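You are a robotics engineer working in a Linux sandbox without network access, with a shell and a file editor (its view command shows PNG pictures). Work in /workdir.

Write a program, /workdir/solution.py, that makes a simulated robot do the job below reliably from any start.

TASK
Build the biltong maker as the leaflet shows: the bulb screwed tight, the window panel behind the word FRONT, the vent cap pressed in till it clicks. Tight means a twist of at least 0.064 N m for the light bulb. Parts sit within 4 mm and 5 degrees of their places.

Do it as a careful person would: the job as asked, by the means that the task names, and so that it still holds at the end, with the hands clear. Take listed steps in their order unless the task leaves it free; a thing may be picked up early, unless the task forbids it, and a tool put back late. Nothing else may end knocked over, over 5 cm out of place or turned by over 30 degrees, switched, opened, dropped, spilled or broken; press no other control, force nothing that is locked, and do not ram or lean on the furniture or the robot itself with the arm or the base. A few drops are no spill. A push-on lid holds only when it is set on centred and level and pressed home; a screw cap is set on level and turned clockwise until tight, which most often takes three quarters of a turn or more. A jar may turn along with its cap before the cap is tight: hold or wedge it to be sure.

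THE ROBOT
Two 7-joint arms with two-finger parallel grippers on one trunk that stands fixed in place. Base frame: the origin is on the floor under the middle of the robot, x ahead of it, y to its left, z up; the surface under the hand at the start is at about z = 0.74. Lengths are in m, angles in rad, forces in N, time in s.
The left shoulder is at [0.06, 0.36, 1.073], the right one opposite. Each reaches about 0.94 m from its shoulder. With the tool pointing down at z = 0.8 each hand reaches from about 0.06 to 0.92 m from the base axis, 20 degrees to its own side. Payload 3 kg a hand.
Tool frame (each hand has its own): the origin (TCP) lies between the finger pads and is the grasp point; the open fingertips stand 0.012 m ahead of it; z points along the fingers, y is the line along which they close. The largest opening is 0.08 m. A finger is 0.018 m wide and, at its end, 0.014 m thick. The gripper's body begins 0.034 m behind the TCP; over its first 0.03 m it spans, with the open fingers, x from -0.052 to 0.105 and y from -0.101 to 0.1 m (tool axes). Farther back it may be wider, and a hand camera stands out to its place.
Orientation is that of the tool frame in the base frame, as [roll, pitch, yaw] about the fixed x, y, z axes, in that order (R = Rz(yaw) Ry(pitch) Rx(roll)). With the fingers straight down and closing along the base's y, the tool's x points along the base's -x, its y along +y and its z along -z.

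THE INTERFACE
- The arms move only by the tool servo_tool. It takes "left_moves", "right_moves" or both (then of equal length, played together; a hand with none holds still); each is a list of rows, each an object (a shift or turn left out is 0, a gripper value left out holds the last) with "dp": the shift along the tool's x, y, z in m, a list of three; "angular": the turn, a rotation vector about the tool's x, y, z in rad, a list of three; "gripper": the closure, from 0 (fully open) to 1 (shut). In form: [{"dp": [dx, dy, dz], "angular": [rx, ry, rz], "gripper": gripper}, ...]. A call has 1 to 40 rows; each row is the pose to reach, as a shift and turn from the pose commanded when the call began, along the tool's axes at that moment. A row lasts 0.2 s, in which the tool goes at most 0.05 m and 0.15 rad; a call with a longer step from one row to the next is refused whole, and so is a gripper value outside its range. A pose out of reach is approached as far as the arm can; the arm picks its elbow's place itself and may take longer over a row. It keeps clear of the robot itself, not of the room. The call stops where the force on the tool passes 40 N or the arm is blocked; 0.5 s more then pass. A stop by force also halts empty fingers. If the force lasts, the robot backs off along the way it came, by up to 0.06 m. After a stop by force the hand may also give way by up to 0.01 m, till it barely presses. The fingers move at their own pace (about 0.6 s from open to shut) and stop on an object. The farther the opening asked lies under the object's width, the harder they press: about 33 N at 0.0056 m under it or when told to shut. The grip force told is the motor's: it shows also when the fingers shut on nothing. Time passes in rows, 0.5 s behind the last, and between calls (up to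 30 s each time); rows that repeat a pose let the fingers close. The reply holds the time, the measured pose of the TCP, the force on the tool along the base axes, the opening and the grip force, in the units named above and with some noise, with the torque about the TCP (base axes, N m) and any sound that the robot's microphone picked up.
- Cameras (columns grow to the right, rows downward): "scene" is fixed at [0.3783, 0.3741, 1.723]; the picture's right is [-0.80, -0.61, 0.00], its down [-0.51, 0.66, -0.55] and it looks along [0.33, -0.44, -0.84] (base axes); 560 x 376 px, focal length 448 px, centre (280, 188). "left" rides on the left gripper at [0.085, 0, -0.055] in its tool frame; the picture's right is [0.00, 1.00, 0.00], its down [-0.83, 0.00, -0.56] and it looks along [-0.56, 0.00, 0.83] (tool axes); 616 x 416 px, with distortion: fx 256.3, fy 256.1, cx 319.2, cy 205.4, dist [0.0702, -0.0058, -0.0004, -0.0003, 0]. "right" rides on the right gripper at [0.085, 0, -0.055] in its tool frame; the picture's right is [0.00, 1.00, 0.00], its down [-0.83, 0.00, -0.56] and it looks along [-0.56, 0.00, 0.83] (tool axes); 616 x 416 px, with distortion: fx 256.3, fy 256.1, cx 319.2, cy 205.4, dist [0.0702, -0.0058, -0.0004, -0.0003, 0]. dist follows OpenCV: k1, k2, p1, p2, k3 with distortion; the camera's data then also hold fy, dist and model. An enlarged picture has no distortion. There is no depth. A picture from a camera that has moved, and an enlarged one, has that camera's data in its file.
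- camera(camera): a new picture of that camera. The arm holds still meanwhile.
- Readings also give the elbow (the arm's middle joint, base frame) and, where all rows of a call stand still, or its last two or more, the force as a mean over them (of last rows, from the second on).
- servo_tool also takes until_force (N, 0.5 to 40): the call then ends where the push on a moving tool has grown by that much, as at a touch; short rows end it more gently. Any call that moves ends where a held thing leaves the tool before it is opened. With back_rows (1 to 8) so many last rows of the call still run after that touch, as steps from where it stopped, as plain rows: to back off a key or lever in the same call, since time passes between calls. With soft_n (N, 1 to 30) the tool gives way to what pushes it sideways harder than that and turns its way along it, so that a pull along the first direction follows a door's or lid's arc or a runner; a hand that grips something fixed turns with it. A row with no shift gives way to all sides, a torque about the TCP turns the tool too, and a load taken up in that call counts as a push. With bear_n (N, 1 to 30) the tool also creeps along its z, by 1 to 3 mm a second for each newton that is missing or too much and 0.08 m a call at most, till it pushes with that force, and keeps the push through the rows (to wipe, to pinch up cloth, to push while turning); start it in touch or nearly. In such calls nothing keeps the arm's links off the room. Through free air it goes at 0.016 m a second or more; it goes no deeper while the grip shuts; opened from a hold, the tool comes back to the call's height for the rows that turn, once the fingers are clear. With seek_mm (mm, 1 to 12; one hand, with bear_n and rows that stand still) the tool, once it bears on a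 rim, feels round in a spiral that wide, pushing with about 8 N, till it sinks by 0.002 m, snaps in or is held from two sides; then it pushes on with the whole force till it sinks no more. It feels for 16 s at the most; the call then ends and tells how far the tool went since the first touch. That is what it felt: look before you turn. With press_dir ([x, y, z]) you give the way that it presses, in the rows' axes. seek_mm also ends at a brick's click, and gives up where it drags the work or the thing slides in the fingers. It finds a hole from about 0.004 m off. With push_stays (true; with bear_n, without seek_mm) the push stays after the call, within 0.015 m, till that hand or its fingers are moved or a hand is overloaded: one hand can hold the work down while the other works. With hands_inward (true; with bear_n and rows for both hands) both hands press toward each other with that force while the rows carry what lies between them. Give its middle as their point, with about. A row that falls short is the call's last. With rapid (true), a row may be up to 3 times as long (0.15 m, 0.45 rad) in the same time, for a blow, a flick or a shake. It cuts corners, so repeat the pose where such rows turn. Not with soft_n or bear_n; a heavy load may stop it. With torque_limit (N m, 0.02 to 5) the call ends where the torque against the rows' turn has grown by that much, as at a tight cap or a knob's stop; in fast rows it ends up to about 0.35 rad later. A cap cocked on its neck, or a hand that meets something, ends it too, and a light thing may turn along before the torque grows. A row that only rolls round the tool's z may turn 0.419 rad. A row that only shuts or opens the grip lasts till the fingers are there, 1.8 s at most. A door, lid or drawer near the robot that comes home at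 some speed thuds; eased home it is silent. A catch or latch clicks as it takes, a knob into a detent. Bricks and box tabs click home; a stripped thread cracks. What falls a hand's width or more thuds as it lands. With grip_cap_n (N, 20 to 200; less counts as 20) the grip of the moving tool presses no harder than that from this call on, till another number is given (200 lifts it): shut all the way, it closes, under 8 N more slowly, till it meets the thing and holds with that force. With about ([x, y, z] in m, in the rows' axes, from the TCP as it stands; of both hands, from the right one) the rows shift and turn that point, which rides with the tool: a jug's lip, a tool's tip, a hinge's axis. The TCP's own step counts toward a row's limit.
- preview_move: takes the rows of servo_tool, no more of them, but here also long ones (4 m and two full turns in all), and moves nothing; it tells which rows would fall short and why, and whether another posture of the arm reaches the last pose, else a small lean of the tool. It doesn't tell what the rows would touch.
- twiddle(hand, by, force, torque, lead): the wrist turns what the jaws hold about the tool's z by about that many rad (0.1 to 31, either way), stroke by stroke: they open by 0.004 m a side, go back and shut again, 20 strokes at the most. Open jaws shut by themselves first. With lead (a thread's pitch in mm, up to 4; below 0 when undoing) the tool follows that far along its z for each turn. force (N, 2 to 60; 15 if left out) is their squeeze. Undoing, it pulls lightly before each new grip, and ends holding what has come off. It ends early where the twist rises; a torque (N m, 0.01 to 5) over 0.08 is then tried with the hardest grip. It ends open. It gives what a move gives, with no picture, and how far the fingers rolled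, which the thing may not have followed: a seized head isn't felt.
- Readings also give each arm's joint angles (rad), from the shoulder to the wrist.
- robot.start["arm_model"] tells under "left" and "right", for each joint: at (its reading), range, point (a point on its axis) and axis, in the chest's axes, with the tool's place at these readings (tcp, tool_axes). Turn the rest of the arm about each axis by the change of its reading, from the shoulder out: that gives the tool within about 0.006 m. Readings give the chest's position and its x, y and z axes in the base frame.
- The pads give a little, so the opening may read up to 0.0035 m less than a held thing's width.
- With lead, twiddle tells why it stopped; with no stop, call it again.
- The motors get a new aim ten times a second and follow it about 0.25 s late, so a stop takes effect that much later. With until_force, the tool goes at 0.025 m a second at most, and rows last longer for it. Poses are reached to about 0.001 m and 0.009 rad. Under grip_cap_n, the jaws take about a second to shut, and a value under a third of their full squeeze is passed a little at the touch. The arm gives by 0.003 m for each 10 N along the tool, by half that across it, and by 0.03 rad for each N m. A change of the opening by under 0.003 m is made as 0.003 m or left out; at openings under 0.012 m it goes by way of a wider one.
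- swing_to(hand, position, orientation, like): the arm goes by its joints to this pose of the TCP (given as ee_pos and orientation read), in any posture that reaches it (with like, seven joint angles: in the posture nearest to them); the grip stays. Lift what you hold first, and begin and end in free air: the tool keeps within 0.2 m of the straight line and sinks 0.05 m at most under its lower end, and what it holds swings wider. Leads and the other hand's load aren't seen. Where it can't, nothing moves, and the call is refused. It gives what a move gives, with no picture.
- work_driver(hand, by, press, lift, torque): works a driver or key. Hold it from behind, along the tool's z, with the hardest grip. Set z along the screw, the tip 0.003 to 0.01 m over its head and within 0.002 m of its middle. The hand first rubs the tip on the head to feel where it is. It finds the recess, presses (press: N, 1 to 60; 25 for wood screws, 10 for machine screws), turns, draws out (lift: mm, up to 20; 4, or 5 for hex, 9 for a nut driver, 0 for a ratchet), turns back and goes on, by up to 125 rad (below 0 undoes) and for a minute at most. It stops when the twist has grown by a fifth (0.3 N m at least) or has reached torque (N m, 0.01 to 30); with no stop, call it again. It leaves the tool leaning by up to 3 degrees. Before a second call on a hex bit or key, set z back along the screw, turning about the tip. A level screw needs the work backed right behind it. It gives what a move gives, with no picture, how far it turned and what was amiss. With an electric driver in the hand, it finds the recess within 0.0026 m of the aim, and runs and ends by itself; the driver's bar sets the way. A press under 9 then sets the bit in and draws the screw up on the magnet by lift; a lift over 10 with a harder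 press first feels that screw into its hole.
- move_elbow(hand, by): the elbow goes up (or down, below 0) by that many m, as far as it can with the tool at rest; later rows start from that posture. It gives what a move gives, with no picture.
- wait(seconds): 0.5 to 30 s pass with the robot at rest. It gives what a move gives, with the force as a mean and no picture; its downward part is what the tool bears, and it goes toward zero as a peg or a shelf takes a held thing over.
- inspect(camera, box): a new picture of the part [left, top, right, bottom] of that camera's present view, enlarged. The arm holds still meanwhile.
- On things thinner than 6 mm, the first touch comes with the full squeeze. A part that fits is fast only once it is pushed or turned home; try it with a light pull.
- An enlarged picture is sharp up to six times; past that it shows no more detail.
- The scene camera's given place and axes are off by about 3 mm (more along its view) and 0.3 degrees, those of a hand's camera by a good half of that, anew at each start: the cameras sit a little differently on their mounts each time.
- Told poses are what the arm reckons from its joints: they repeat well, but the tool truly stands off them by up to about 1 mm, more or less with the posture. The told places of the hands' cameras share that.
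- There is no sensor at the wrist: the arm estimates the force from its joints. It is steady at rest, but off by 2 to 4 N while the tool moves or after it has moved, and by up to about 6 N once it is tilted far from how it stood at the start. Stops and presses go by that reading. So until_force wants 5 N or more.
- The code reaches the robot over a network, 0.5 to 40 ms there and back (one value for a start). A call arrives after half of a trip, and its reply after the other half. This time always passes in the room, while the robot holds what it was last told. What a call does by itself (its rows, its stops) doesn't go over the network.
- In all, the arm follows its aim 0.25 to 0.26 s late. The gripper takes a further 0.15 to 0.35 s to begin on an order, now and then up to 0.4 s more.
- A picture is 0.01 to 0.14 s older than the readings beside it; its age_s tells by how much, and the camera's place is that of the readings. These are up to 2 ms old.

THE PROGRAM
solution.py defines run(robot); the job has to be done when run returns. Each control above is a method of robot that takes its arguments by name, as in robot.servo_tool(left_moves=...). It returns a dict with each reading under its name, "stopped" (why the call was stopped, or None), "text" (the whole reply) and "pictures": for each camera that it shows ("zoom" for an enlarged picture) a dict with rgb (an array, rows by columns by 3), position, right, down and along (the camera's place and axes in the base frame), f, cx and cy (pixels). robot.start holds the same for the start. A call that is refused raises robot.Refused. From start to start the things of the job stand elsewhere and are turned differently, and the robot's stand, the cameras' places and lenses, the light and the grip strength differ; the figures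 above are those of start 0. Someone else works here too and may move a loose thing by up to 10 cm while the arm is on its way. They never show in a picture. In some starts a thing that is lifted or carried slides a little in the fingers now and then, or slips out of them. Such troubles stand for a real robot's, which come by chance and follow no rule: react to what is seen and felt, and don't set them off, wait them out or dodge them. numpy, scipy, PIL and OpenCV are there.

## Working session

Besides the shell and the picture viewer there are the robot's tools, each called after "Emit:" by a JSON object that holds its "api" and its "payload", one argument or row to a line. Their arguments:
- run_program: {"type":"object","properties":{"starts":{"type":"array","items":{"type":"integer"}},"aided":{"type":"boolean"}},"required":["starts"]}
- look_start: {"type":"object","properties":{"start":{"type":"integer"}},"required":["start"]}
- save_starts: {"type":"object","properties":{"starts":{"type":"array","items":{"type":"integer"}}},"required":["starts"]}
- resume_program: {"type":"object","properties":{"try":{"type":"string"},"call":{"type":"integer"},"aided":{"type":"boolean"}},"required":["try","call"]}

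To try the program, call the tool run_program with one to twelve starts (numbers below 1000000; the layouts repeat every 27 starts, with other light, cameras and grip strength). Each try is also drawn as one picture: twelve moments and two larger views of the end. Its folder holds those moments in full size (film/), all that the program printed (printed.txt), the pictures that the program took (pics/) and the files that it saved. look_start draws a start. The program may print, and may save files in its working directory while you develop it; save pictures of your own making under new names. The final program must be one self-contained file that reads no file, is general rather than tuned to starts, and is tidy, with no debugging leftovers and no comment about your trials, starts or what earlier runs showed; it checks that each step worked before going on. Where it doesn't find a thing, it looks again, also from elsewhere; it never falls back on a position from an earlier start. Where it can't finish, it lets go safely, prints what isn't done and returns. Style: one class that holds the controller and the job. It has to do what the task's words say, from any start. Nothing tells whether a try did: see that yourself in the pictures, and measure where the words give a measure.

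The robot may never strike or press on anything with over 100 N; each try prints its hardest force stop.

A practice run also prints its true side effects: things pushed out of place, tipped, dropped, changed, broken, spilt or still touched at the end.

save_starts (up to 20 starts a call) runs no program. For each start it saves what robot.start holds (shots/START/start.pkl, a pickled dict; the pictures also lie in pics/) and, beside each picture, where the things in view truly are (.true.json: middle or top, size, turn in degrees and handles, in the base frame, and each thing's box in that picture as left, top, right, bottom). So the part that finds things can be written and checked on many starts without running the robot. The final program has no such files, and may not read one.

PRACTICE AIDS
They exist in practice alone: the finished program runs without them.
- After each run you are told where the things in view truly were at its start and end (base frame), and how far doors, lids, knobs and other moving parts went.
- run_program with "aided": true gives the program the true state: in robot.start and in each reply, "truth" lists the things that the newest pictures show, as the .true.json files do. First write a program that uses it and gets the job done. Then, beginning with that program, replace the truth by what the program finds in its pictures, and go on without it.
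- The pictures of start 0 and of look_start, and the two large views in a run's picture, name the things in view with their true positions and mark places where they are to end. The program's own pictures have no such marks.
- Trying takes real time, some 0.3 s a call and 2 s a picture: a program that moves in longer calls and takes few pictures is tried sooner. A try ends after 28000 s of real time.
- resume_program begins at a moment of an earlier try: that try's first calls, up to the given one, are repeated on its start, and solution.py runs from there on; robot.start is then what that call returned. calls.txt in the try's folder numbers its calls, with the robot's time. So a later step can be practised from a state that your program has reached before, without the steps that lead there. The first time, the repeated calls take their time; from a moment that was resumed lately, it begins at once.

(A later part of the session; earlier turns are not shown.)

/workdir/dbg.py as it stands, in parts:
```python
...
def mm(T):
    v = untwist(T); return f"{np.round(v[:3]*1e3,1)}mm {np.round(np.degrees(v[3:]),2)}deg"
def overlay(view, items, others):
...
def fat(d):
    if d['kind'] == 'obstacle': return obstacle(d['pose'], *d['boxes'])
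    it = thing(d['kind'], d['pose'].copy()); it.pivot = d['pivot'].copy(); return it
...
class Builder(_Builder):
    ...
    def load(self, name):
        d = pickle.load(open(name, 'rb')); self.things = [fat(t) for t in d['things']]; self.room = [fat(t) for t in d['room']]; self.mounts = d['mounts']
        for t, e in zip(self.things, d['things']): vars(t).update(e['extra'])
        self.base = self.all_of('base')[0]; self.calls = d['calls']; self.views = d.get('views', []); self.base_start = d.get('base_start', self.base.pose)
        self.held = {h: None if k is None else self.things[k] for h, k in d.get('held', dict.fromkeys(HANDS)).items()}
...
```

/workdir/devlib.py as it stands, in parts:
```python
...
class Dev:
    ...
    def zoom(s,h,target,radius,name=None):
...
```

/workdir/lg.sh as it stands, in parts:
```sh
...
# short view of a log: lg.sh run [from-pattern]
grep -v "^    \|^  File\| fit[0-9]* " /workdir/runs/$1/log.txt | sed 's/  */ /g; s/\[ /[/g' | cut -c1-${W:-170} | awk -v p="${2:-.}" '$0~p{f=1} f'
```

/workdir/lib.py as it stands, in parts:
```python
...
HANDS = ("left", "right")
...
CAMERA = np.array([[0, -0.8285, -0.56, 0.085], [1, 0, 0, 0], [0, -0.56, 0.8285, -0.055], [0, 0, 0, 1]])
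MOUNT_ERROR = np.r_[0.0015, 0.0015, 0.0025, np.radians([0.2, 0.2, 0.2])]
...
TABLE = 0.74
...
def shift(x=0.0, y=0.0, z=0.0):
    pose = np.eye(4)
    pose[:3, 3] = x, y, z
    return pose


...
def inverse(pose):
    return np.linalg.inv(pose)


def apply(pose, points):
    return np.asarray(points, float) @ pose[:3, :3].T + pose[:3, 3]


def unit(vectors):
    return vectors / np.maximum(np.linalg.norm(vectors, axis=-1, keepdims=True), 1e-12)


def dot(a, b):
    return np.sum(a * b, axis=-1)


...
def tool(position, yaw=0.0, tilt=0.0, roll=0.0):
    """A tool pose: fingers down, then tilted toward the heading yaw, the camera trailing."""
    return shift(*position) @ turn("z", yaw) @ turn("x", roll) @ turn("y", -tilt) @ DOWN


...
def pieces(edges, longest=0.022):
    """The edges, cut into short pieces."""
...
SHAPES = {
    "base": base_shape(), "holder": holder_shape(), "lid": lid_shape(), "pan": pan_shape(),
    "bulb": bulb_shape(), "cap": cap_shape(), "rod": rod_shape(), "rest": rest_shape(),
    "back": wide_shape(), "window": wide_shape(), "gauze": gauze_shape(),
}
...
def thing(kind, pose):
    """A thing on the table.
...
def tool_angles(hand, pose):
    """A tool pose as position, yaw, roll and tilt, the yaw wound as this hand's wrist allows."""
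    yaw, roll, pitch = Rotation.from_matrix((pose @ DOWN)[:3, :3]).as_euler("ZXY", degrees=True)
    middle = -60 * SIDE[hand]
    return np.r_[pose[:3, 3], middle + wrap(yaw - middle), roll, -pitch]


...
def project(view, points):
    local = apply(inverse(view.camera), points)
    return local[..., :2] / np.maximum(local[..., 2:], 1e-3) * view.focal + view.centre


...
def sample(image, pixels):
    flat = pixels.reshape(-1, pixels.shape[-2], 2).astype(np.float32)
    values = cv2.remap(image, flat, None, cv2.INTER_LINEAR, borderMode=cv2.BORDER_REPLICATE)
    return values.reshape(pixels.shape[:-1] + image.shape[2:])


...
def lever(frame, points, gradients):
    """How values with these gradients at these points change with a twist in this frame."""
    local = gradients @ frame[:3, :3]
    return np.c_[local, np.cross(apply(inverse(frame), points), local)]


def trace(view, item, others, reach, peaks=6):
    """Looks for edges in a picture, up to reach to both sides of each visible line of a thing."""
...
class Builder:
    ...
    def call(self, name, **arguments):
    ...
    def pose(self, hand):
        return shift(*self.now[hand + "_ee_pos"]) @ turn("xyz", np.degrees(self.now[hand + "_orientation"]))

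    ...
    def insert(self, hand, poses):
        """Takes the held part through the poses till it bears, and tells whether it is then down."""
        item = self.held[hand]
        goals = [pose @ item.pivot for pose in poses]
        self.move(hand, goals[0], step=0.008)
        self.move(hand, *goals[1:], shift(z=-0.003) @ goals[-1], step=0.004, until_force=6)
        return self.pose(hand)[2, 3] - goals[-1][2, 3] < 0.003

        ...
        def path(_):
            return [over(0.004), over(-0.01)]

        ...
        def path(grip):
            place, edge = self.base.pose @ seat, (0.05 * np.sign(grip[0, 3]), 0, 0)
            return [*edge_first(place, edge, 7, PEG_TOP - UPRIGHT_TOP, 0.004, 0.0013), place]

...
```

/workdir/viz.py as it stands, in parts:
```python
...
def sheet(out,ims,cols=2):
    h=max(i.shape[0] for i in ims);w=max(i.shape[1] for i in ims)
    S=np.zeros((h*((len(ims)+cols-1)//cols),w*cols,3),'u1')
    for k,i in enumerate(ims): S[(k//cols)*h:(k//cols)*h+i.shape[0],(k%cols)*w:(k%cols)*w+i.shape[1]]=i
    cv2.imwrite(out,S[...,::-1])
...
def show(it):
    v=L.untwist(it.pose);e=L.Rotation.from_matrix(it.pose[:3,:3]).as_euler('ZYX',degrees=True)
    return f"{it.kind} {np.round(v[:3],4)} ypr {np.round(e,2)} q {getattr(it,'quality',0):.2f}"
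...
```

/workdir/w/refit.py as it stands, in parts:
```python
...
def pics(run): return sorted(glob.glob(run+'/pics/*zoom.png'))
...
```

View /workdir/w/a.png

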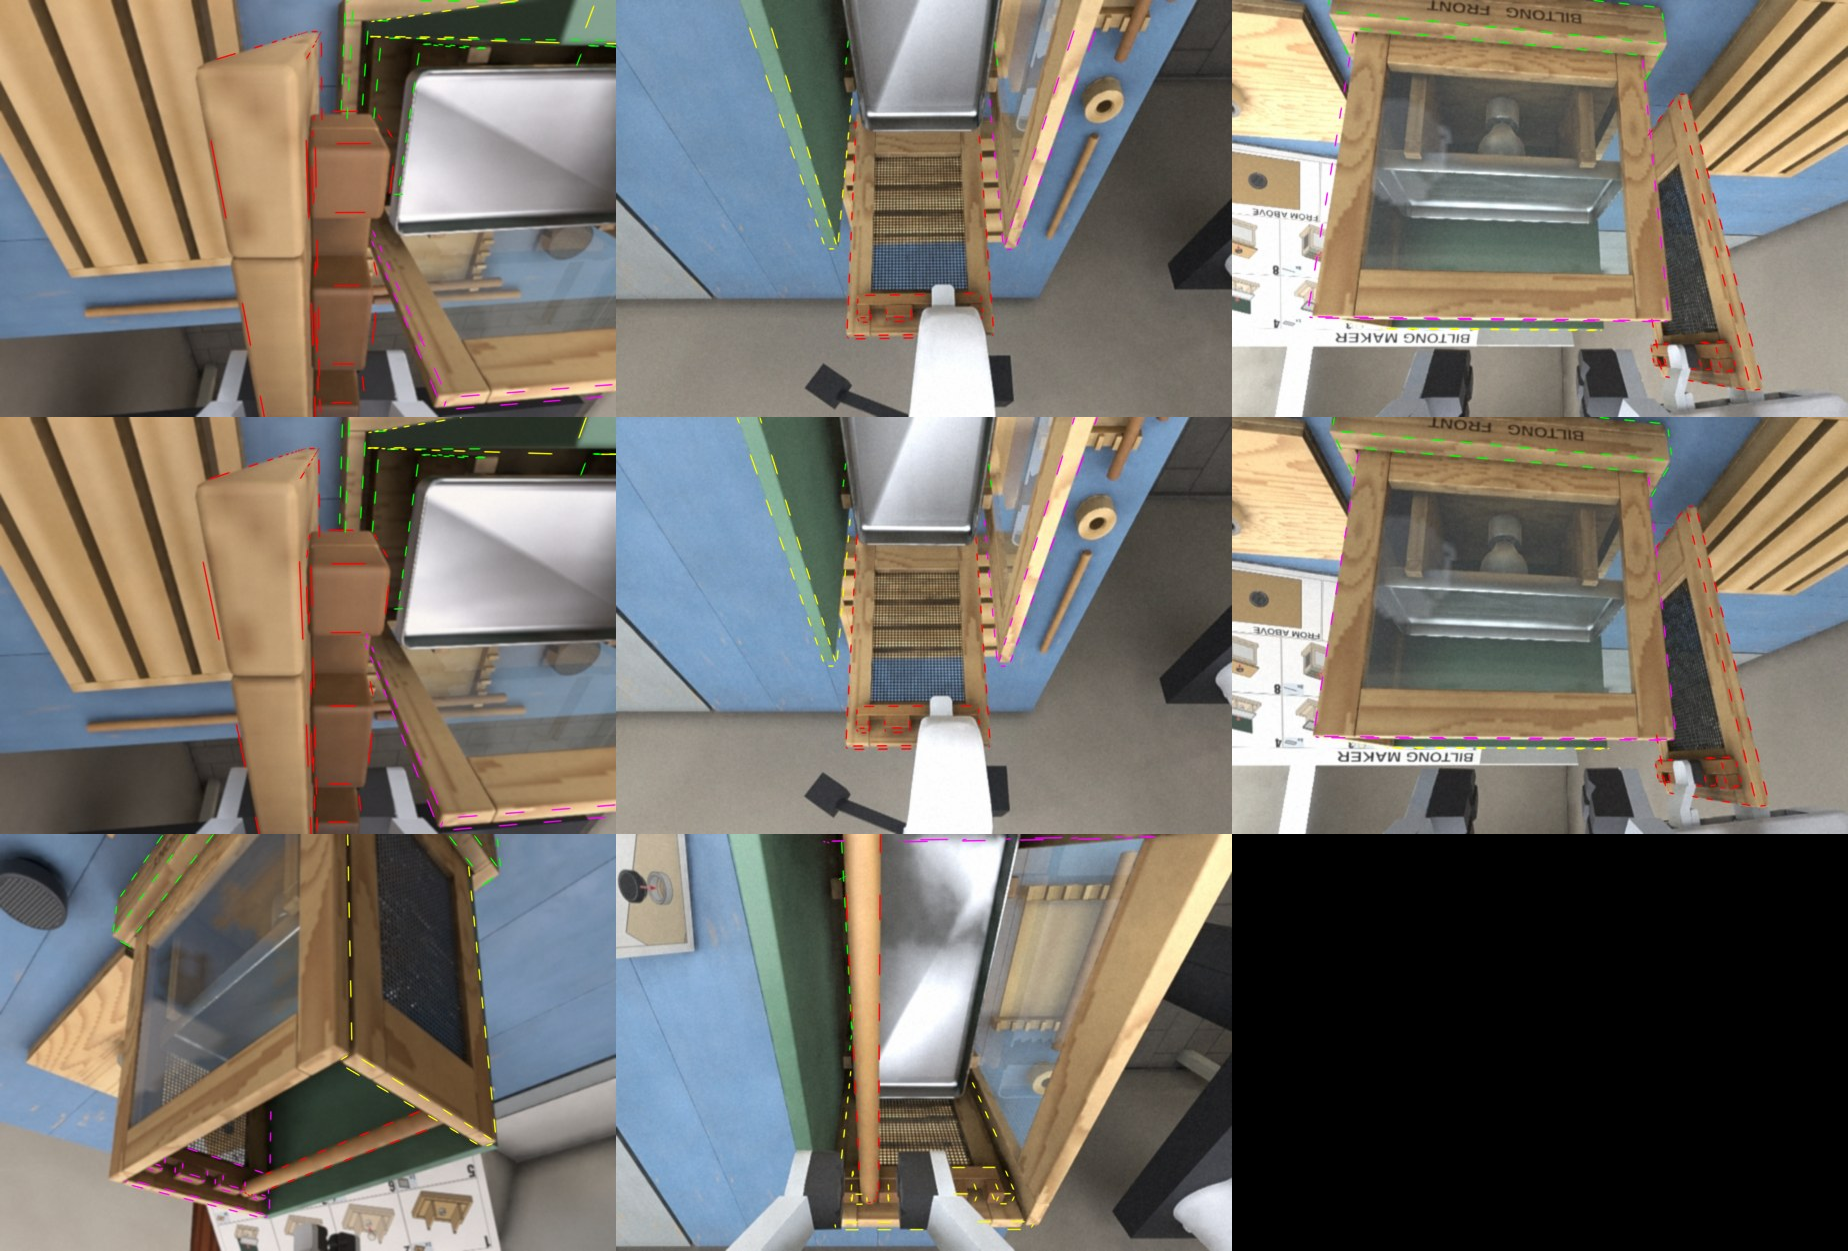

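```bash
cd /workdir && ls runs/031_start59 runs/031_start59/pics | head -50; for s in 54 55 56 57 58 59 60 61; do echo "--- $s" $(grep -c "insert -> True" runs/031_start$s/log.txt); grep -B3 -h "insert -> False" runs/031_start$s/log.txt | sed 's/  */ /g; s/\[ /[/g' | grep "insert -> False" | cut -c1-100; grep "grooved" runs/031_start$s/truth.txt; done; du -sh runs; df -h /workdir | tail -1
```

```text
runs/031_start59:
calls.txt
fail1.pkl
fail2.pkl
fail3.pkl
fail4.pkl
fail5.pkl
film
film.png
fits
log.txt
pics
printed.txt
s0.pkl
s1.pkl
s10.pkl
s11.pkl
s2.pkl
s3.pkl
s4.pkl
s5.pkl
s6.pkl
s7.pkl
s8.pkl
s9.pkl
solution.py
truth.txt

runs/031_start59/pics:
000_left.json
000_left.png
000_right.json
000_right.png
000_scene.json
000_scene.png
005_zoom.json
005_zoom.png
007_zoom.json
007_zoom.png
009_zoom.json
009_zoom.png
012_zoom.json
012_zoom.png
014_zoom.json
014_zoom.png
017_zoom.json
017_zoom.png
021_zoom.json
021_zoom.png
023_zoom.json
--- 54 14
 [72] insert -> False [-0.3 0. 3.5]mm [0.02 0.06 -0.05]deg
 [80] insert -> False [0.5 -0.3 5.2]mm [-0.21 -0.19 -0.01]deg
 [138] insert -> False [3.5 0.4 29.1]mm [-0.38 -2.3 0.45]deg
 [146] insert -> False [2.8 -1.6 28.5]mm [-0.71 -2.05 -0.02]deg
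 [177] insert -> False [0.4 0.1 18.4]mm [0.21 -0.28 0.29]deg
 [249] insert -> False [0.7 -2.5 22.7]mm [-0.4 -0.09 -0.08]deg
[10] grooved base [0.695, -0.12, 0.804] yaw -90.0 tilt 0
--- 55 12
[10] grooved base [0.745, 0.03, 0.804] yaw -90.0 tilt 0
[62] grooved base [0.742, 0.03, 0.804] yaw -92.0 tilt 0
--- 56 13
[10] grooved base [0.695, -0.12, 0.804] yaw -90.0 tilt 0
--- 57 13
 [84] insert -> False [0.7 0.2 11.2]mm [-0.1 6.8 -0.22]deg
[10] grooved base [0.695, -0.12, 0.804] yaw -90.0 tilt 0
--- 58 13
 [264] insert -> False [0.4 -0.2 4. ]mm [0.07 0.02 -0.2 ]deg
 [270] insert -> False [0.4 -0.5 5.1]mm [-0.63 -0.02 -0.23]deg
 [376] insert -> False [-0.1 -1.5 4. ]mm [-1.09 -0.01 0.19]deg
 [384] insert -> False [4.2 -4.3 6.9]mm [-0.64 -0.42 -0.14]deg
[10] grooved base [0.695, -0.07, 0.804] yaw -90.0 tilt 0
[36] grooved base [0.715, -0.07, 0.804] yaw -91.0 tilt 0
--- 59 12
 [86] insert -> False [-0.1 0.1 11.1]mm [0.09 6.89 -0.16]deg
 [94] insert -> False [0.6 0.1 5.3]mm [0.64 0.73 0.01]deg
 [204] insert -> False [0.8 -0.7 24.3]mm [0.05 -0.13 0.03]deg
 [275] insert -> False [-0.6 0.1 6.8]mm [-0.12 0.24 -0.04]deg
 [281] insert -> False [0.8 0.2 3.5]mm [-0.57 -0.41 -0.3 ]deg
 [287] insert -> False [-0.1 -0.2 8.6]mm [-0.23 0.06 -0.34]deg
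 [395] insert -> False [-1.1 0.4 8.2]mm [0.01 -0.11 0.02]deg
[10] grooved base [0.695, -0.12, 0.804] yaw -90.0 tilt 0
--- 60 13
 [189] insert -> False [-0.5 2. 25.6]mm [0.76 -0.04 0.09]deg
[10] grooved base [0.795, 0.03, 0.804] yaw -90.0 tilt 0
[71] grooved base [0.775, 0.03, 0.804] yaw -89.0 tilt 0
--- 61 9
 [291] insert -> False [-0.8 -5. 26.2]mm [-0.29 -0.07 0.66]deg
 [299] insert -> False [-2.6 -20. 31.2]mm [7.76 0.56 5.8 ]deg
[10] grooved base [0.795, -0.07, 0.804] yaw -90.0 tilt 0
[68] grooved base [0.776, -0.07, 0.804] yaw -91.0 tilt 0
1.4G	runs
/dev/vda        252G  2.9G   79G   4% /
```

```bash
cd /workdir && cat > lf.sh <<'E'
#!/bin/bash
# lf.sh RUN from to : log between two call numbers, with truth
( sed 's/  */ /g; s/\[ /[/g; s/ \]/]/g' /workdir/runs/$1/log.txt | grep "^ \[\|^PLAN\|^CONF\|^TROU" | grep -v " go " | awk -F'[][]' '/^ \[/{n=$2} {print n+0"\t"$0}'; awk -F'[][]' '{print $2-0.5"\t  TRUE"$0}' /workdir/runs/$1/truth.txt ) | sort -s -n -k1,1 | awk -F'\t' -v a=$2 -v b=$3 '$1>=a&&$1<=b{print $2}' | sed 's/stopped in row/row/; s/the force on the tool changed by as much as//; s/ moved.*//' | cut -c1-${W:-130}
E
chmod +x lf.sh; ./lf.sh 031_start54 55 180
```

```text
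  TRUE[57] hanging rod [0.619, -0.621, 0.746] yaw 180.0 tilt 9
 [57] fit5 bulb [0.5953 0.0925 0.7438] ypr [-0. -0. -0.] q 0.74
  TRUE[66] light bulb [0.694, -0.122, 0.847] yaw -78.0 tilt 2
 [70] fit6 bulb [0.6946 -0.1235 0.8097] ypr [0.09 0.01 -0.02] q 0.40
 [70] fit6 base [0.6966 -0.1212 0.7391] ypr [0.14 -0.05 -0.04] q 0.43
 [72] servo_tool right: STOP=row 7 (right hand):  F=[-2.2, 0.3, 0.9] w=0.0431 []
 [72] insert -> False [-0.3 0. 3.5]mm [0.02 0.06 -0.05]deg
  TRUE[74] light bulb [0.696, -0.12, 0.847] yaw -78.0 tilt 2
 [78] fit7 bulb [0.696 -0.122 0.8096] ypr [0.1 0.04 -0.04] q 0.48
 [78] fit7 base [0.6961 -0.1215 0.7392] ypr [0.1 -0.05 -0.06] q 0.43
 [80] servo_tool right: STOP=row 6 (right hand):  F=[-0.3, 0.9, -0.5] w=0.0433 []
 [80] insert -> False [0.5 -0.3 5.2]mm [-0.21 -0.19 -0.01]deg
  TRUE[82] light bulb [0.694, -0.119, 0.846] yaw -78.0 tilt 4
 [86] fit8 bulb [0.6959 -0.1212 0.8094] ypr [-0.02 -0.3 0.26] q 0.50
 [86] fit8 base [0.6964 -0.1217 0.7392] ypr [0.08 -0.05 -0.08] q 0.42
 [88] insert -> True [0.4 -0.9 -0.2]mm [-0.53 -0.02 -0.05]deg
 [89] twiddle right: STOP=None F=[-1.2, 0.6, -0.9] w=0.0653 ['fingers rolled: 17.453', 'strokes: 7']
 [90] twiddle right: STOP=the twist at the wrist rose to the torque asked for F=[-0.5, -0.2, -1.6] w=0.0651 ['fingers rolled: 1.30
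  TRUE[93] light bulb [0.695, -0.12, 0.815] yaw -78.0 tilt 0
 [94] fit9 bulb [0.696 -0.122 0.779] ypr [0.08 -0.38 0.22] q 0.59
 [94] fit9 base [0.6956 -0.1221 0.7394] ypr [0.16 -0.05 -0.07] q 0.42
CONFIRM bulb True [0.4 0.1 0.6]mm [0.29 -0.33 -0.08]deg q 0.59
PLAN pan cost 0.00 right [50, 0, 18, -90, 0, 0] spin 180 cpu 0.1
 [97] fit10 pan [0.5346 -0.469 0.7399] ypr [6.67 0. 0.] q 0.63
  TRUE[107] drip pan [0.694, -0.123, 0.901] yaw 90.0 tilt 0
 [111] fit11 pan [0.6952 -0.1228 0.8913] ypr [-179.99 -0.33 -0.77] q 0.38
 [111] fit11 base [0.6956 -0.1234 0.7395] ypr [0.29 -0.05 -0.08] q 0.43
 [111] fit12 pan [0.694 -0.1272 0.8915] ypr [-179.78 -0.73 -0.3] q 0.50
 [111] fit12 base [0.6957 -0.1237 0.7394] ypr [0.28 -0.06 -0.1] q 0.41
 [113] servo_tool right: STOP=row 27 (right hand):  F=[0.7, -1.1, 0.5] w=0.0026 []
 [113] insert -> True [-0.2 0.8 1.3]mm [0.12 0.25 -0.12]deg
  TRUE[116] drip pan [0.696, -0.12, 0.867] yaw 90.0 tilt 0
 [117] fit13 pan [0.6955 -0.1243 0.8564] ypr [-179.66 0.12 -0.42] q 0.55
 [117] fit13 base [0.6955 -0.1237 0.7401] ypr [0.27 -0.05 -0.1] q 0.48
CONFIRM pan True [-0.1 0.9 -1.7]mm [-0.52 0.07 0.07]deg q 0.55
PLAN back cost 0.51 left [-95, 0, 219, 0, 0, 30] spin 0 cpu 0.4
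 [121] fit14 back [0.8004 0.2639 0.7472] ypr [-6.62 0.06 -1.75] q 0.53
  TRUE[132] back panel [0.768, -0.119, 0.911] yaw -90.0 tilt 0
 [136] fit15 back [0.7669 -0.1212 0.7938] ypr [-89.32 0.01 -0.23] q 0.51
 [136] fit15 base [0.6955 -0.1187 0.7407] ypr [0.31 -0.04 -0.1] q 0.49
 [138] servo_tool left: STOP=row 5 (left hand):  w F=[-0.2, -0.6, 0.2] w=0.009 []
 [138] insert -> False [3.5 0.4 29.1]mm [-0.38 -2.3 0.45]deg
  TRUE[142] back panel [0.766, -0.121, 0.91] yaw -90.0 tilt 0
 [144] fit16 back [0.7665 -0.1216 0.7928] ypr [-89.71 0.44 0.04] q 0.50
 [144] fit16 base [0.6954 -0.118 0.741] ypr [0.31 -0.03 -0.09] q 0.50
 [146] servo_tool left: STOP=row 5 (left hand):  w F=[-1.8, 0.1, -2.0] w=0.009 []
 [146] insert -> False [2.8 -1.6 28.5]mm [-0.71 -2.05 -0.02]deg
 [152] fit17 back [0.7678 -0.1231 0.7937] ypr [-89.73 -0.03 0.28] q 0.52
 [152] fit17 base [0.6955 -0.118 0.7411] ypr [0.32 -0.03 -0.08] q 0.50
 [154] insert -> True [0.6 -1. -0.2]mm [-0.25 -0.13 0.07]deg
  TRUE[158] back panel [0.762, -0.12, 0.869] yaw -90.0 tilt 0
 [159] fit18 back [0.7628 -0.1179 0.7527] ypr [-89.65 0.12 0.24] q 0.53
 [159] fit18 base [0.6948 -0.1172 0.7411] ypr [0.15 -0.02 -0.07] q 0.49
CONFIRM back True [0.9 0.3 -0.4]mm [0.21 0.2 0.2]deg q 0.53
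PLAN window cost 0.06 left [-1, 0, 219, 0, 0, 0] spin 180 cpu 0.4
 [161] fit19 window [0.7871 0.1601 0.747] ypr [-6.68 0.02 -1.67] q 0.42
  TRUE[171] window panel [0.624, -0.114, 0.913] yaw -90.0 tilt 0
 [175] fit20 window [0.6236 -0.116 0.7942] ypr [-89.11 0.18 -0.2] q 0.33
 [175] fit20 base [0.6959 -0.1179 0.7413] ypr [0.08 -0.02 -0.06] q 0.45
 [177] servo_tool left: STOP=row 17 (left hand):  F=[-0.8, 0.2, -3.7] w=0.009 []
 [177] insert -> False [0.4 0.1 18.4]mm [0.21 -0.28 0.29]deg
  TRUE[179] window panel [0.623, -0.117, 0.915] yaw -91.0 tilt 1
```

```bash
cd /workdir && head -24 runs/031_start54/calls.txt | cut -c1-200; cat runs/031_start54/pics/012_zoom.json
```

```text
1 2.7 s servo_tool
2 4.9 s servo_tool
3 7.0 s servo_tool
4 7.1 s inspect
5 8.4 s servo_tool
6 8.5 s inspect
7 11.1 s servo_tool
8 11.1 s inspect
9 19.3 s servo_tool
10 19.3 s inspect
11 23.0 s servo_tool
12 23.0 s inspect
13 26.9 s servo_tool
14 26.9 s inspect
15 30.5 s servo_tool
16 34.1 s servo_tool
17 34.1 s inspect
18 37.2 s servo_tool
19 37.2 s inspect
20 41.1 s servo_tool
21 41.1 s inspect
22 45.3 s servo_tool
23 45.3 s inspect
24 47.3 s servo_tool
{"position": [0.6259, -0.1396, 1.098], "right": [-0.2602, 0.9655, 0.0022], "down": [0.9312, 0.2503, 0.2652], "along": [0.2554, 0.071, -0.9642], "f": 491.8, "cx": 300.8, "cy": 235.1, "age_s": 0.043}# notes (dev only)
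```

```bash
cd /workdir/w && cat > data.py <<'E'
"all logged fits of a run, with their pictures"
import sys,pickle,glob,json,re
sys.path.insert(0,'/workdir')
from off import *
import viz
from PIL import Image
P=builtins.print
class Run:
    def __init__(s,name):
        s.dir='/workdir/runs/'+name;s.name=name;s.pics=sorted(glob.glob(s.dir+'/pics/*zoom.png'));s.cache={}
        s.log=open(s.dir+'/log.txt').read().split('\n');s.call={}
        for l in s.log:
            m=re.match(r'\s*\[(\d+)\] fit(\d+) ',l)
            if m: s.call[int(m[2])]=int(m[1])
        s.truth=[]
        for l in open(s.dir+'/truth.txt'):
            m=re.match(r'\[(\d+)\] (.*) (\[.*\]) yaw (\S+) tilt (\S+)',l);s.truth.append((int(m[1]),m[2],np.array(eval(m[3])),float(m[4]),float(m[5])))
    def view(s,v):
        if v['n'] not in s.cache:
            rgb=np.array(Image.open(s.pics[v['n']-1]).convert('RGB'));s.cache[v['n']]=np.log(cv2.GaussianBlur(rgb.astype(np.float32),(0,0),0.6)+8)
        w=SimpleNamespace(**v);w.colour=s.cache[v['n']];w.hands=[fat(h) for h in v['hands']];return w
    def fit(s,n):
        d=pickle.load(open(f'{s.dir}/fits/{n:03d}.pkl','rb'))
        return [s.view(v) for v in d['views']],[(fat(i),g) for i,g in d['loose']],[fat(o) for o in d['fixed']],d['mounts']
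    def true(s,name,call):
        return [t for t in s.truth if t[1]==name and t[0]<=call][-1]
RUNS=[f'031_start{s}' for s in range(54,62)]
E
cat > a1.py <<'E'
"per view: the base's pose in the camera against the told one"
from data import *
for name in sys.argv[1:]:
    r=Run(name);V,L,F,M=r.fit(1);t=r.true('grooved base',12);B=shift(*t[2][:2],TABLE)
    b=L[0][0];fit(V,L,F,M,True);P(name,show(b),[mm(inverse(CAMERA)@M[h]@CAMERA) for h in HANDS])
    for v in V[:6]:
        c=thing('base',b.pose.copy());c.pivot=shift(z=0.05);fit([v],[(c,(.003,.003,.003,.5,.5,.5))],F,dict(M))
        cam=v.tool@M[v.hand]@v.lens;E=inverse(cam)@(c.pose@c.pivot);G=inverse(cam)@(B@c.pivot)
        P('  ',v.hand,np.round(tool_angles(v.hand,v.tool),2),'dist',round(G[2,3],3),'err cam',np.round((E-G)[:3,3]*1e3,1),'base',mm(inverse(B@c.pivot)@c.pose@c.pivot),round(c.quality,2))
E
python3 a1.py 031_start54 031_start59 031_start56
```

```text
031_start54 base [ 0.6958 -0.1217  0.7394] ypr [ 0.06 -0.04 -0.03] q 0.49 ['[ 0.7  1.6 -0.1]mm [-0.05  0.15  0.04]deg', '[-1.   0.  -2.2]mm [ 0.18 -0.07 -0.09]deg']
   right [  0.69  -0.12   1.02  15.07   0.09 -18.79] dist 0.318 err cam [-1.2  0.3  1. ] base [ 0.9 -1.  -0.9]mm [-0.02  0.06  0.05]deg 0.53
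   right [ 0.68 -0.21  1.   80.08  0.09  4.93] dist 0.311 err cam [-0.7  1.8  1.8] base [ 1.1  2.4 -0.3]mm [ 0.21 -0.06  0.05]deg 0.52
   right [ 0.58 -0.12  0.98 -0.24  0.09 17.02] dist 0.306 err cam [-1.5  1.2  1.9] base [ 2.2 -1.5 -0.2]mm [-0.06 -0.19  0.03]deg 0.52
   left [  0.66  -0.11   1.03 -14.98   0.09   8.08] dist 0.296 err cam [-1.3  0.   0.8] base [ 0.2 -1.4 -0.6]mm [-0.08 -0.04  0.08]deg 0.52
   left [  0.68  -0.04   1.   -80.2   -0.09   5.21] dist 0.308 err cam [-1.2  1.1  1.7] base [-0.8 -2.2 -0.6]mm [-0.13 -0.38  0.14]deg 0.49
   left [ 0.58 -0.12  0.98  0.13  0.31 16.79] dist 0.302 err cam [-0.8  0.2  1.2] base [ 1.1 -0.8 -0.6]mm [ 0.04 -0.02  0.12]deg 0.5
031_start59 base [ 0.695  -0.1199  0.7399] ypr [-0.03 -0.04  0.01] q 0.49 ['[0.8 2.1 1.7]mm [ 0.05 -0.04 -0.04]deg', '[1.4 1.5 1.7]mm [-0.01  0.09 -0.01]deg']
   right [  0.68  -0.12   1.02  15.27   0.36 -18.79] dist 0.315 err cam [-0.   0.1 -0.2] base [ 0.  -0.   0.2]mm [ 0.02  0.04 -0.03]deg 0.53
   right [ 0.68 -0.21  1.   79.8   0.09  5.21] dist 0.31 err cam [ 0.2 -0.6 -0.9] base [-0.4 -0.9  0.3]mm [ 0.09 -0.09 -0.05]deg 0.52
   right [ 0.57 -0.12  0.98 -0.05 -0.47 17.02] dist 0.303 err cam [-0.2  0.5  0.7] base [ 0.8 -0.2 -0.1]mm [-0.02  0.03 -0.02]deg 0.51
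   left [  0.66  -0.11   1.04 -15.    -0.09   7.68] dist 0.3 err cam [ 0.5 -0.   0.2] base [ 0.2  0.5 -0.2]mm [ 0.04 -0.11  0.01]deg 0.47
   left [  0.68  -0.04   1.   -80.28   0.26   5.33] dist 0.306 err cam [-1.1 -1.  -0.5] base [-1.3  0.9 -0.2]mm [ 0.05 -0.25  0.03]deg 0.47
   left [ 0.57 -0.12  0.98  0.14  0.36 16.79] dist 0.303 err cam [0.2 0.2 0.5] base [ 0.5  0.2 -0.1]mm [ 0.09 -0.3  -0.08]deg 0.46
031_start56 base [ 0.6948 -0.1202  0.739 ] ypr [-0.04 -0.01  0.04] q 0.57 ['[ 1.5  0.3 -1.3]mm [-0.13 -0.07  0.09]deg', '[-1.2 -0.4 -2.8]mm [ 0.08 -0.17 -0.14]deg']
   right [  0.69  -0.12   1.02  14.92   0.19 -19.08] dist 0.319 err cam [ 0.  -0.6  0.5] base [-0.4 -0.1 -0.6]mm [ 0.04  0.02 -0.05]deg 0.53
   right [ 0.68 -0.2   1.   80.13 -0.03  5.1 ] dist 0.31 err cam [ 0.1 -0.1  0.7] base [-0.1  0.4 -0.7]mm [ 0.23 -0.08 -0.11]deg 0.52
   right [ 0.57 -0.12  0.97 -0.12 -0.09 17.13] dist 0.306 err cam [-0.1 -0.2  1. ] base [ 0.6 -0.1 -0.7]mm [ 0.09 -0.07 -0.02]deg 0.51
   left [  0.66  -0.11   1.03 -14.87   0.02   8.08] dist 0.297 err cam [-0.6 -0.9  0.6] base [-0.4 -0.5 -1.1]mm [-0.02 -0.01 -0.06]deg 0.64
   left [  0.68  -0.03   1.   -80.3    0.09   5.21] dist 0.31 err cam [ 0.3 -0.4  0.8] base [ 0.3 -0.2 -0.9]mm [-0.03 -0.26 -0.01]deg 0.62
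   left [ 0.58 -0.12  0.97  0.43 -0.02 16.79] dist 0.304 err cam [-0.4 -0.8  0.5] base [-0.1 -0.4 -0.9]mm [0.14 0.04 0.07]deg 0.61
```

```bash
cd /workdir/w && python3 - <<'E'
from data import *
r=Run('031_start56');V,L,F,M=r.fit(1);b=L[0][0];fit(V,L,F,M,True)
ims=[]
for k in (1,2):
    im=viz.overlay(V[k],[b],F,scale=3);ims.append(im)
viz.sheet('a.png',ims,1)
E
```

```text
(no output)
```

View /workdir/w/a.png

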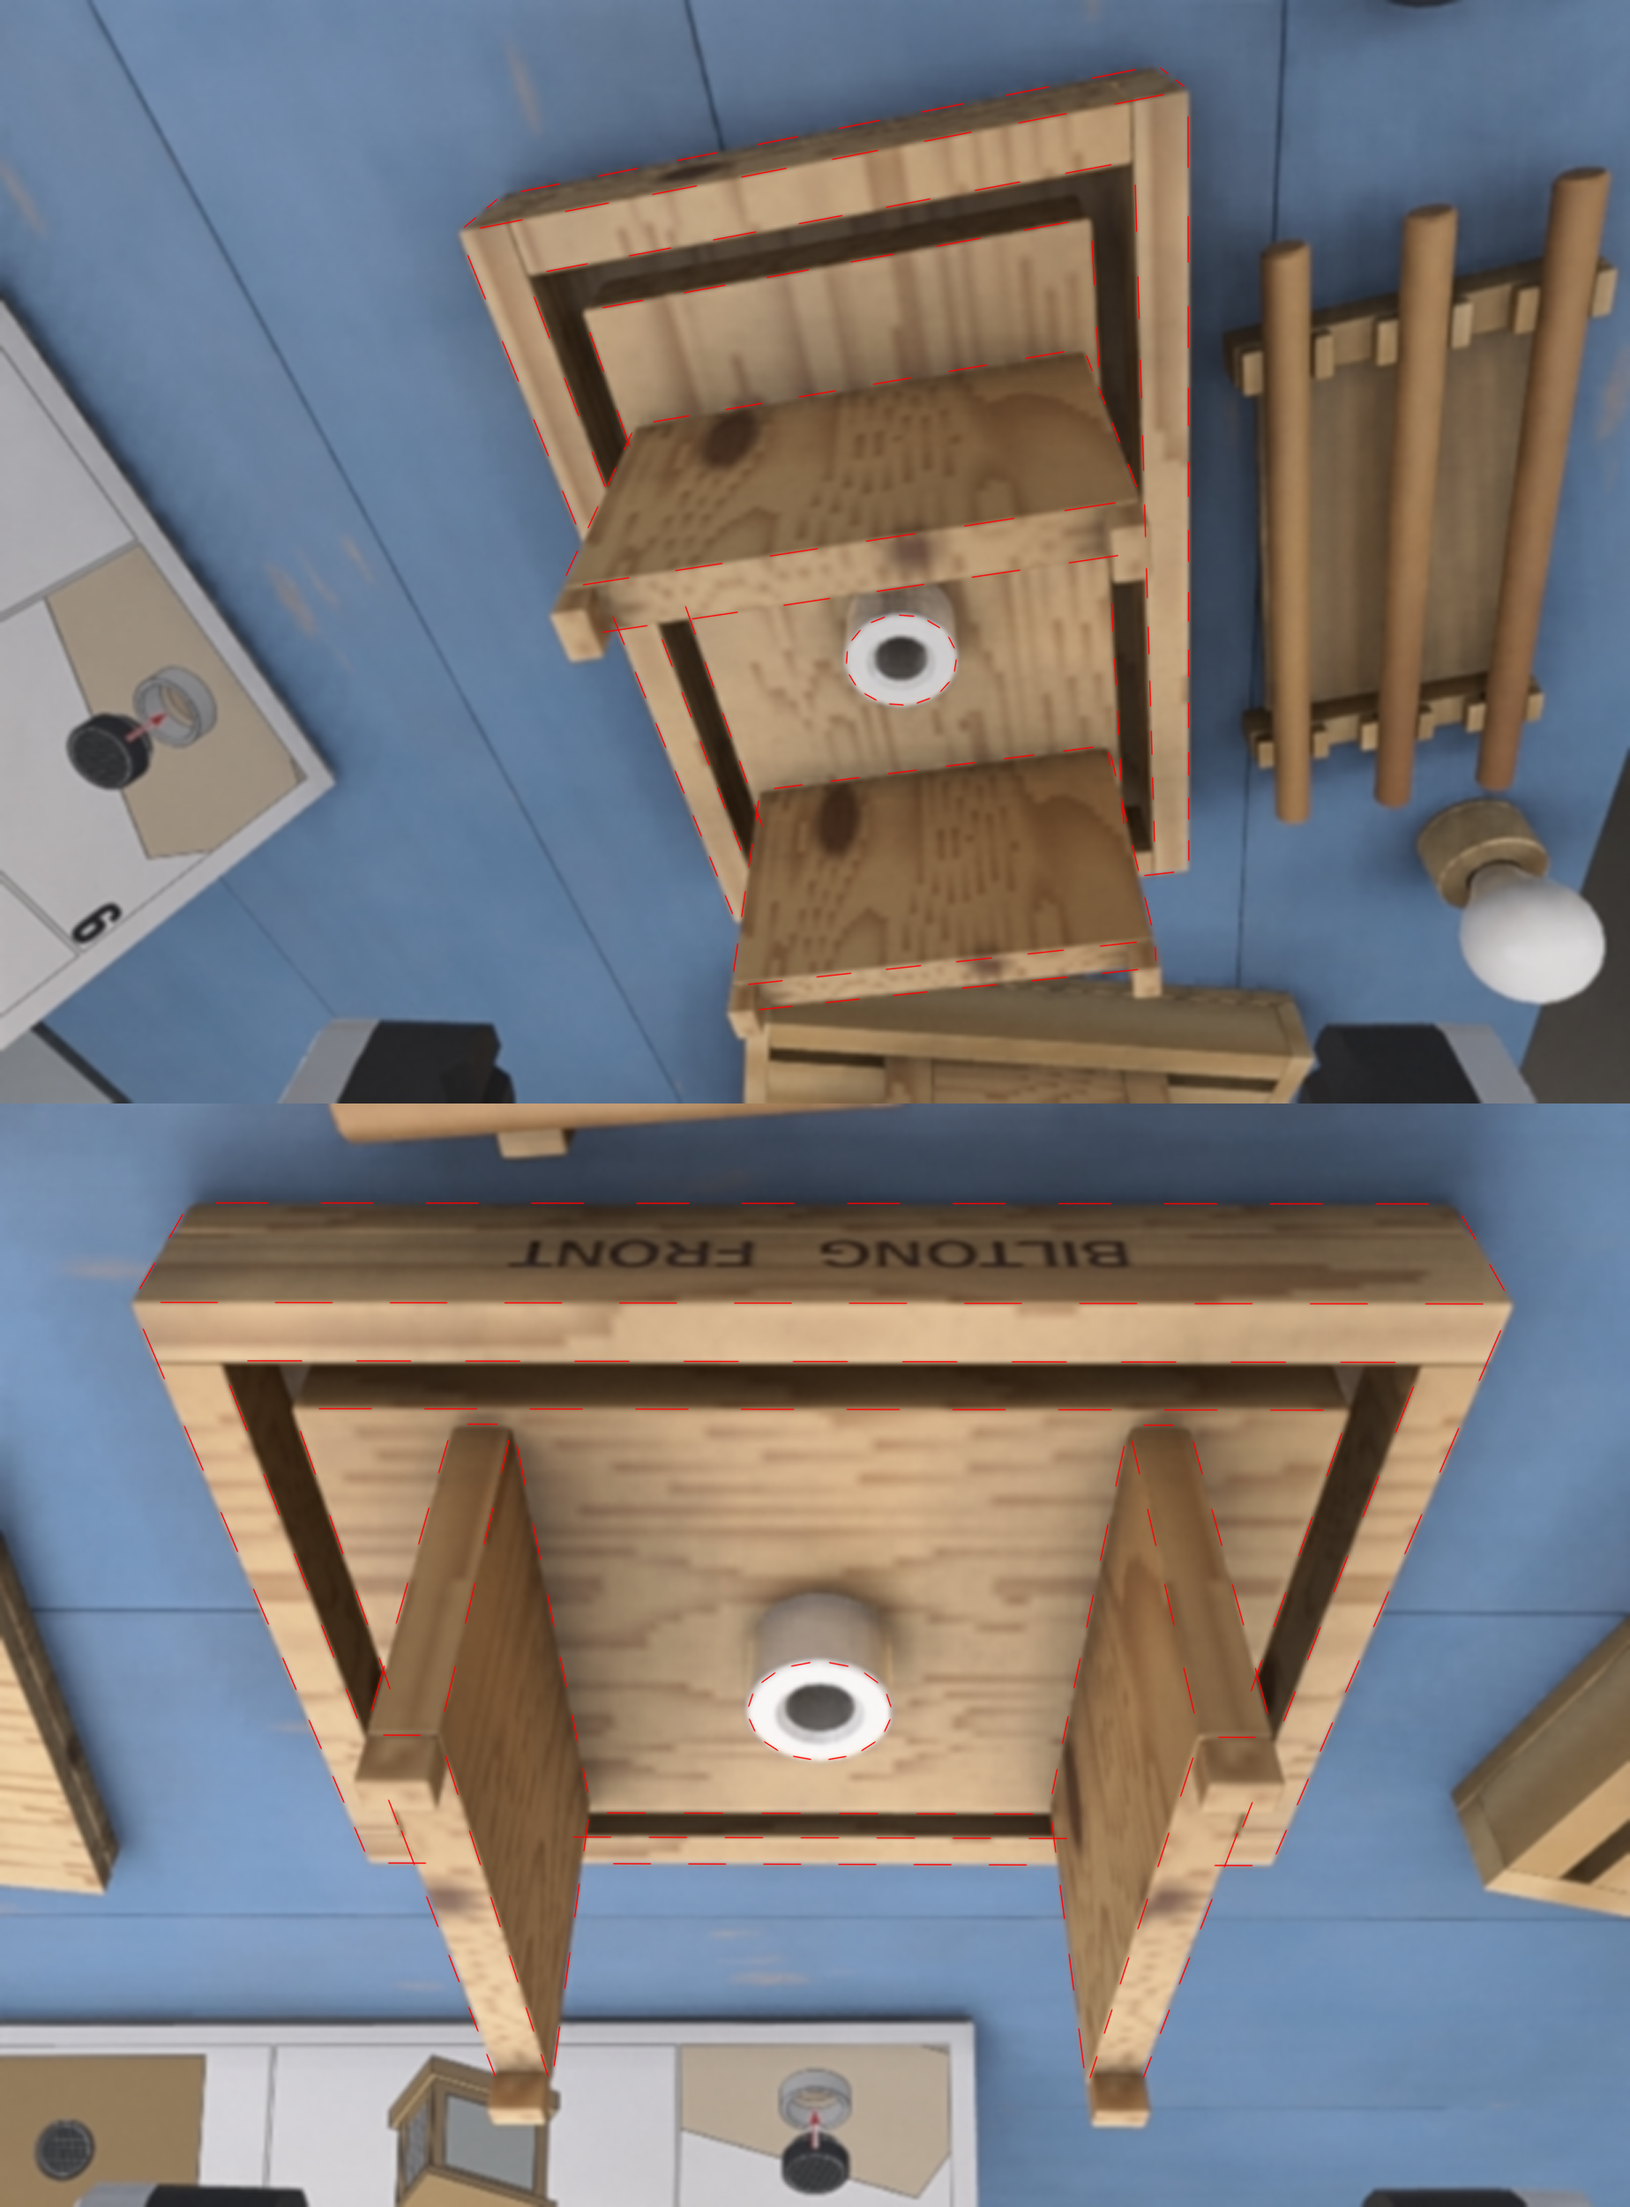

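```bash
cd /workdir/w && cat > a2.py <<'E'
"edge residuals of the base over many runs"
from data import *
from collections import defaultdict
import scipy.sparse as sp,scipy.sparse.linalg as sl
rows=[];keys={}
def col(k,n,s):
    if k not in keys: keys[k]=(sum(v[1] for v in keys.values()),n,np.broadcast_to(s,n))
    return keys[k][0]
form=SHAPES['base'];mid=form.pieces.mean(1);dirs=unit(form.pieces[:,1]-form.pieces[:,0])
for name in RUNS:
    r=Run(name);V,L,F,M=r.fit(1);t=r.true('grooved base',12);B=shift(*t[2][:2],TABLE)
    b=L[0][0];fit(V,L,F,M,True)
    for v in V:
        T=trace(v,b,F,0.003)
        if T is None: continue
        told=v.tool@v.lens
        k=(T.strength/(1+(T.offsets/np.hypot(.0006,.7*T.pixel)[:,None])**2)**2).argmax(1);I=np.arange(len(k));off=T.offsets[I,k];st=T.strength[I,k]
        p=apply(inverse(b.pose),T.points);px=project(v,T.points)
        n2=unit((T.gradients@v.camera[:3,:3])[:,:2]);seen=px+n2*(off/T.pixel)[:,None]
        a,c=(sample(v.colour,(seen+s*3*n2)[None])[0].mean(-1) for s in(-1,1))
        w=SimpleNamespace(**vars(v));w.camera=told;res=dot(seen-project(w,apply(B,p)),n2)*T.pixel
        for i in I[(st>.3)&(np.abs(off)<.0012+T.pixel)]:
            j=np.linalg.norm(mid-p[i],axis=1).argmin();ax=np.abs(dirs[j]).argmax();q=p[i];g=T.gradients[i]
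            d={}
            def put(k,vals,s):
                o=col(k,len(vals),s)
                for m,x in enumerate(vals): d[o+m]=x
            put(('view',name,v.n),-lever(told,T.points[i:i+1],g[None])[0],np.r_[[.0005]*3,[.0009]*3])
            put(('mount',name,v.hand),-lever(v.tool@CAMERA,T.points[i:i+1],g[None])[0],MOUNT_ERROR)
            sg=np.sign(q)*1.;sg[2]=1
            if np.hypot(*q[:2])<.02: put(('edge','socket'),[g[:2]@unit(q[:2]),g[2]],.0007)
            else:
                o=[m for m in range(3) if m!=ax];put(('edge','xyz'[ax],*np.round(np.abs(q[o])*1e3,1).tolist()),(g*sg)[o],.0007)
            put(('contrast',),[np.tanh((c[i]-a[i])/2)*T.pixel[i]],1.)
            rows.append((d,res[i],np.hypot(.0002,.3*T.pixel[i])/np.sqrt(T.weight[i]*st[i])))
N=sum(v[1] for v in keys.values());A=sp.lil_matrix((len(rows),N))
for i,(d,_,_) in enumerate(rows):
    for k,x in d.items(): A[i,k]=x
A=A.tocsr();y=np.array([r[1] for r in rows]);s=np.array([r[2] for r in rows]);pr=np.concatenate([v[2] for v in keys.values()]);w=np.ones(len(y))
for it in range(6):
    W=sp.diags(w/s**2);H=(A.T@W@A).toarray()+np.diag(pr**-2.);x=np.linalg.solve(H,A.T@W@y);e=(y-A@x)/s;w=1/(1+e**2)
C=np.sqrt(np.diag(np.linalg.inv(H)));P('n',len(y),'rms',np.median(np.abs(e)))
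for k in sorted(keys,key=str):
    o,n,_=keys[k]
    if k[0]=='edge': P(k,np.round(x[o:o+n]*1e3,2),np.round(C[o:o+n]*1e3,2),A[:,o].nnz)
    if k[0]=='contrast': P(k,x[o],C[o])
    if k[0]=='mount': P(k,np.round(x[o:o+3]*1e3,1),np.round(np.degrees(x[o+3:o+6]),2))
E=np.array([x[o:o+6] for k,(o,n,_) in keys.items() if k[0]=='view']);P('view rms',np.round(E.std(0)*np.r_[[1e3]*3,[57.3]*3],2),'mean',np.round(E.mean(0)*np.r_[[1e3]*3,[57.3]*3],2))
E
python3 a2.py
```

```text
n 11533 rms 0.2750714166419255
('contrast',) -0.7971856294151844 0.02630777028627209
('edge', 'socket') [ 0.18 -0.18] [0.02 0.16] 853
('edge', 'x', 102.5, 36.0) [-0.23 -0.18] [0.05 0.17] 496
('edge', 'x', 113.0, 36.0) [-0.36  0.14] [0.05 0.17] 685
('edge', 'x', 125.0, 0.0) [-0.21 -0.13] [0.08 0.31] 240
('edge', 'x', 125.0, 36.0) [-0.22  0.13] [0.05 0.17] 889
('edge', 'x', 60.3, 118.0) [-0.07 -1.08] [0.03 0.16] 755
('edge', 'x', 60.3, 36.0) [-0.22  0.77] [0.04 0.18] 653
('edge', 'x', 72.1, 118.0) [-0.32 -0.9 ] [0.04 0.16] 611
('edge', 'x', 72.1, 36.0) [-0.29  0.57] [0.14 0.35] 203
('edge', 'y', 59.0, 118.0) [-0.4  -0.41] [0.11 0.2 ] 98
('edge', 'y', 59.0, 36.0) [-0.18  0.77] [0.08 0.21] 110
('edge', 'y', 62.5, 36.0) [-0.13 -0.15] [0.03 0.16] 1024
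('edge', 'y', 73.0, 36.0) [-0.43  0.15] [0.03 0.16] 1202
('edge', 'y', 85.0, 0.0) [-0.13  1.11] [0.05 0.19] 548
('edge', 'y', 85.0, 36.0) [-0.16  0.18] [0.04 0.16] 1397
('edge', 'z', 59.0, 60.3) [-0.28 -0.08] [0.03 0.03] 899
('edge', 'z', 59.0, 72.1) [-0.19 -0.45] [0.04 0.04] 613
('edge', 'z', 85.0, 125.0) [-0.37 -0.42] [0.07 0.08] 257
('mount', '031_start54', 'left') [ 2.3  0.4 -0.7] [-0.16  0.04  0.08]
('mount', '031_start54', 'right') [ 0.2  0.1 -2.2] [ 0.18 -0.04 -0.03]
('mount', '031_start55', 'left') [-1.   0.1 -2.9] [ 0.13  0.02 -0.05]
('mount', '031_start55', 'right') [-0.5 -1.   1.8] [0.1  0.   0.05]
('mount', '031_start56', 'left') [ 2.3  0.4 -0.9] [-0.2  -0.17  0.02]
('mount', '031_start56', 'right') [-1.2 -0.1 -2.9] [ 0.02 -0.15 -0.22]
('mount', '031_start57', 'left') [ 0.9 -0.2 -1.3] [-0.11 -0.04  0.04]
('mount', '031_start57', 'right') [-1.4  0.1 -0.3] [ 0.09 -0.2  -0.06]
('mount', '031_start58', 'left') [-1.5 -2.7 -0.1] [ 0.26 -0.09  0.01]
('mount', '031_start58', 'right') [-0.5  0.8  2.6] [ 0.05 -0.06  0.12]
('mount', '031_start59', 'left') [0.9 1.2 2.1] [-0.1  -0.09 -0.09]
('mount', '031_start59', 'right') [1.3 0.7 2.3] [-0.11  0.1  -0.05]
('mount', '031_start60', 'left') [-0.4 -0.2 -0.1] [ 0.14 -0.01  0.05]
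('mount', '031_start60', 'right') [-0.1  0.9  4.9] [ 0.04 -0.22  0.02]
('mount', '031_start61', 'left') [ 0.2 -0.5 -2. ] [ 0.   -0.22 -0.15]
('mount', '031_start61', 'right') [ 2.4  0.1 -0.7] [ 0.02 -0.12 -0.2 ]
view rms [0.33 0.43 0.44 0.04 0.03 0.03] mean [ 0.01  0.   -0.    0.   -0.   -0.  ]
```

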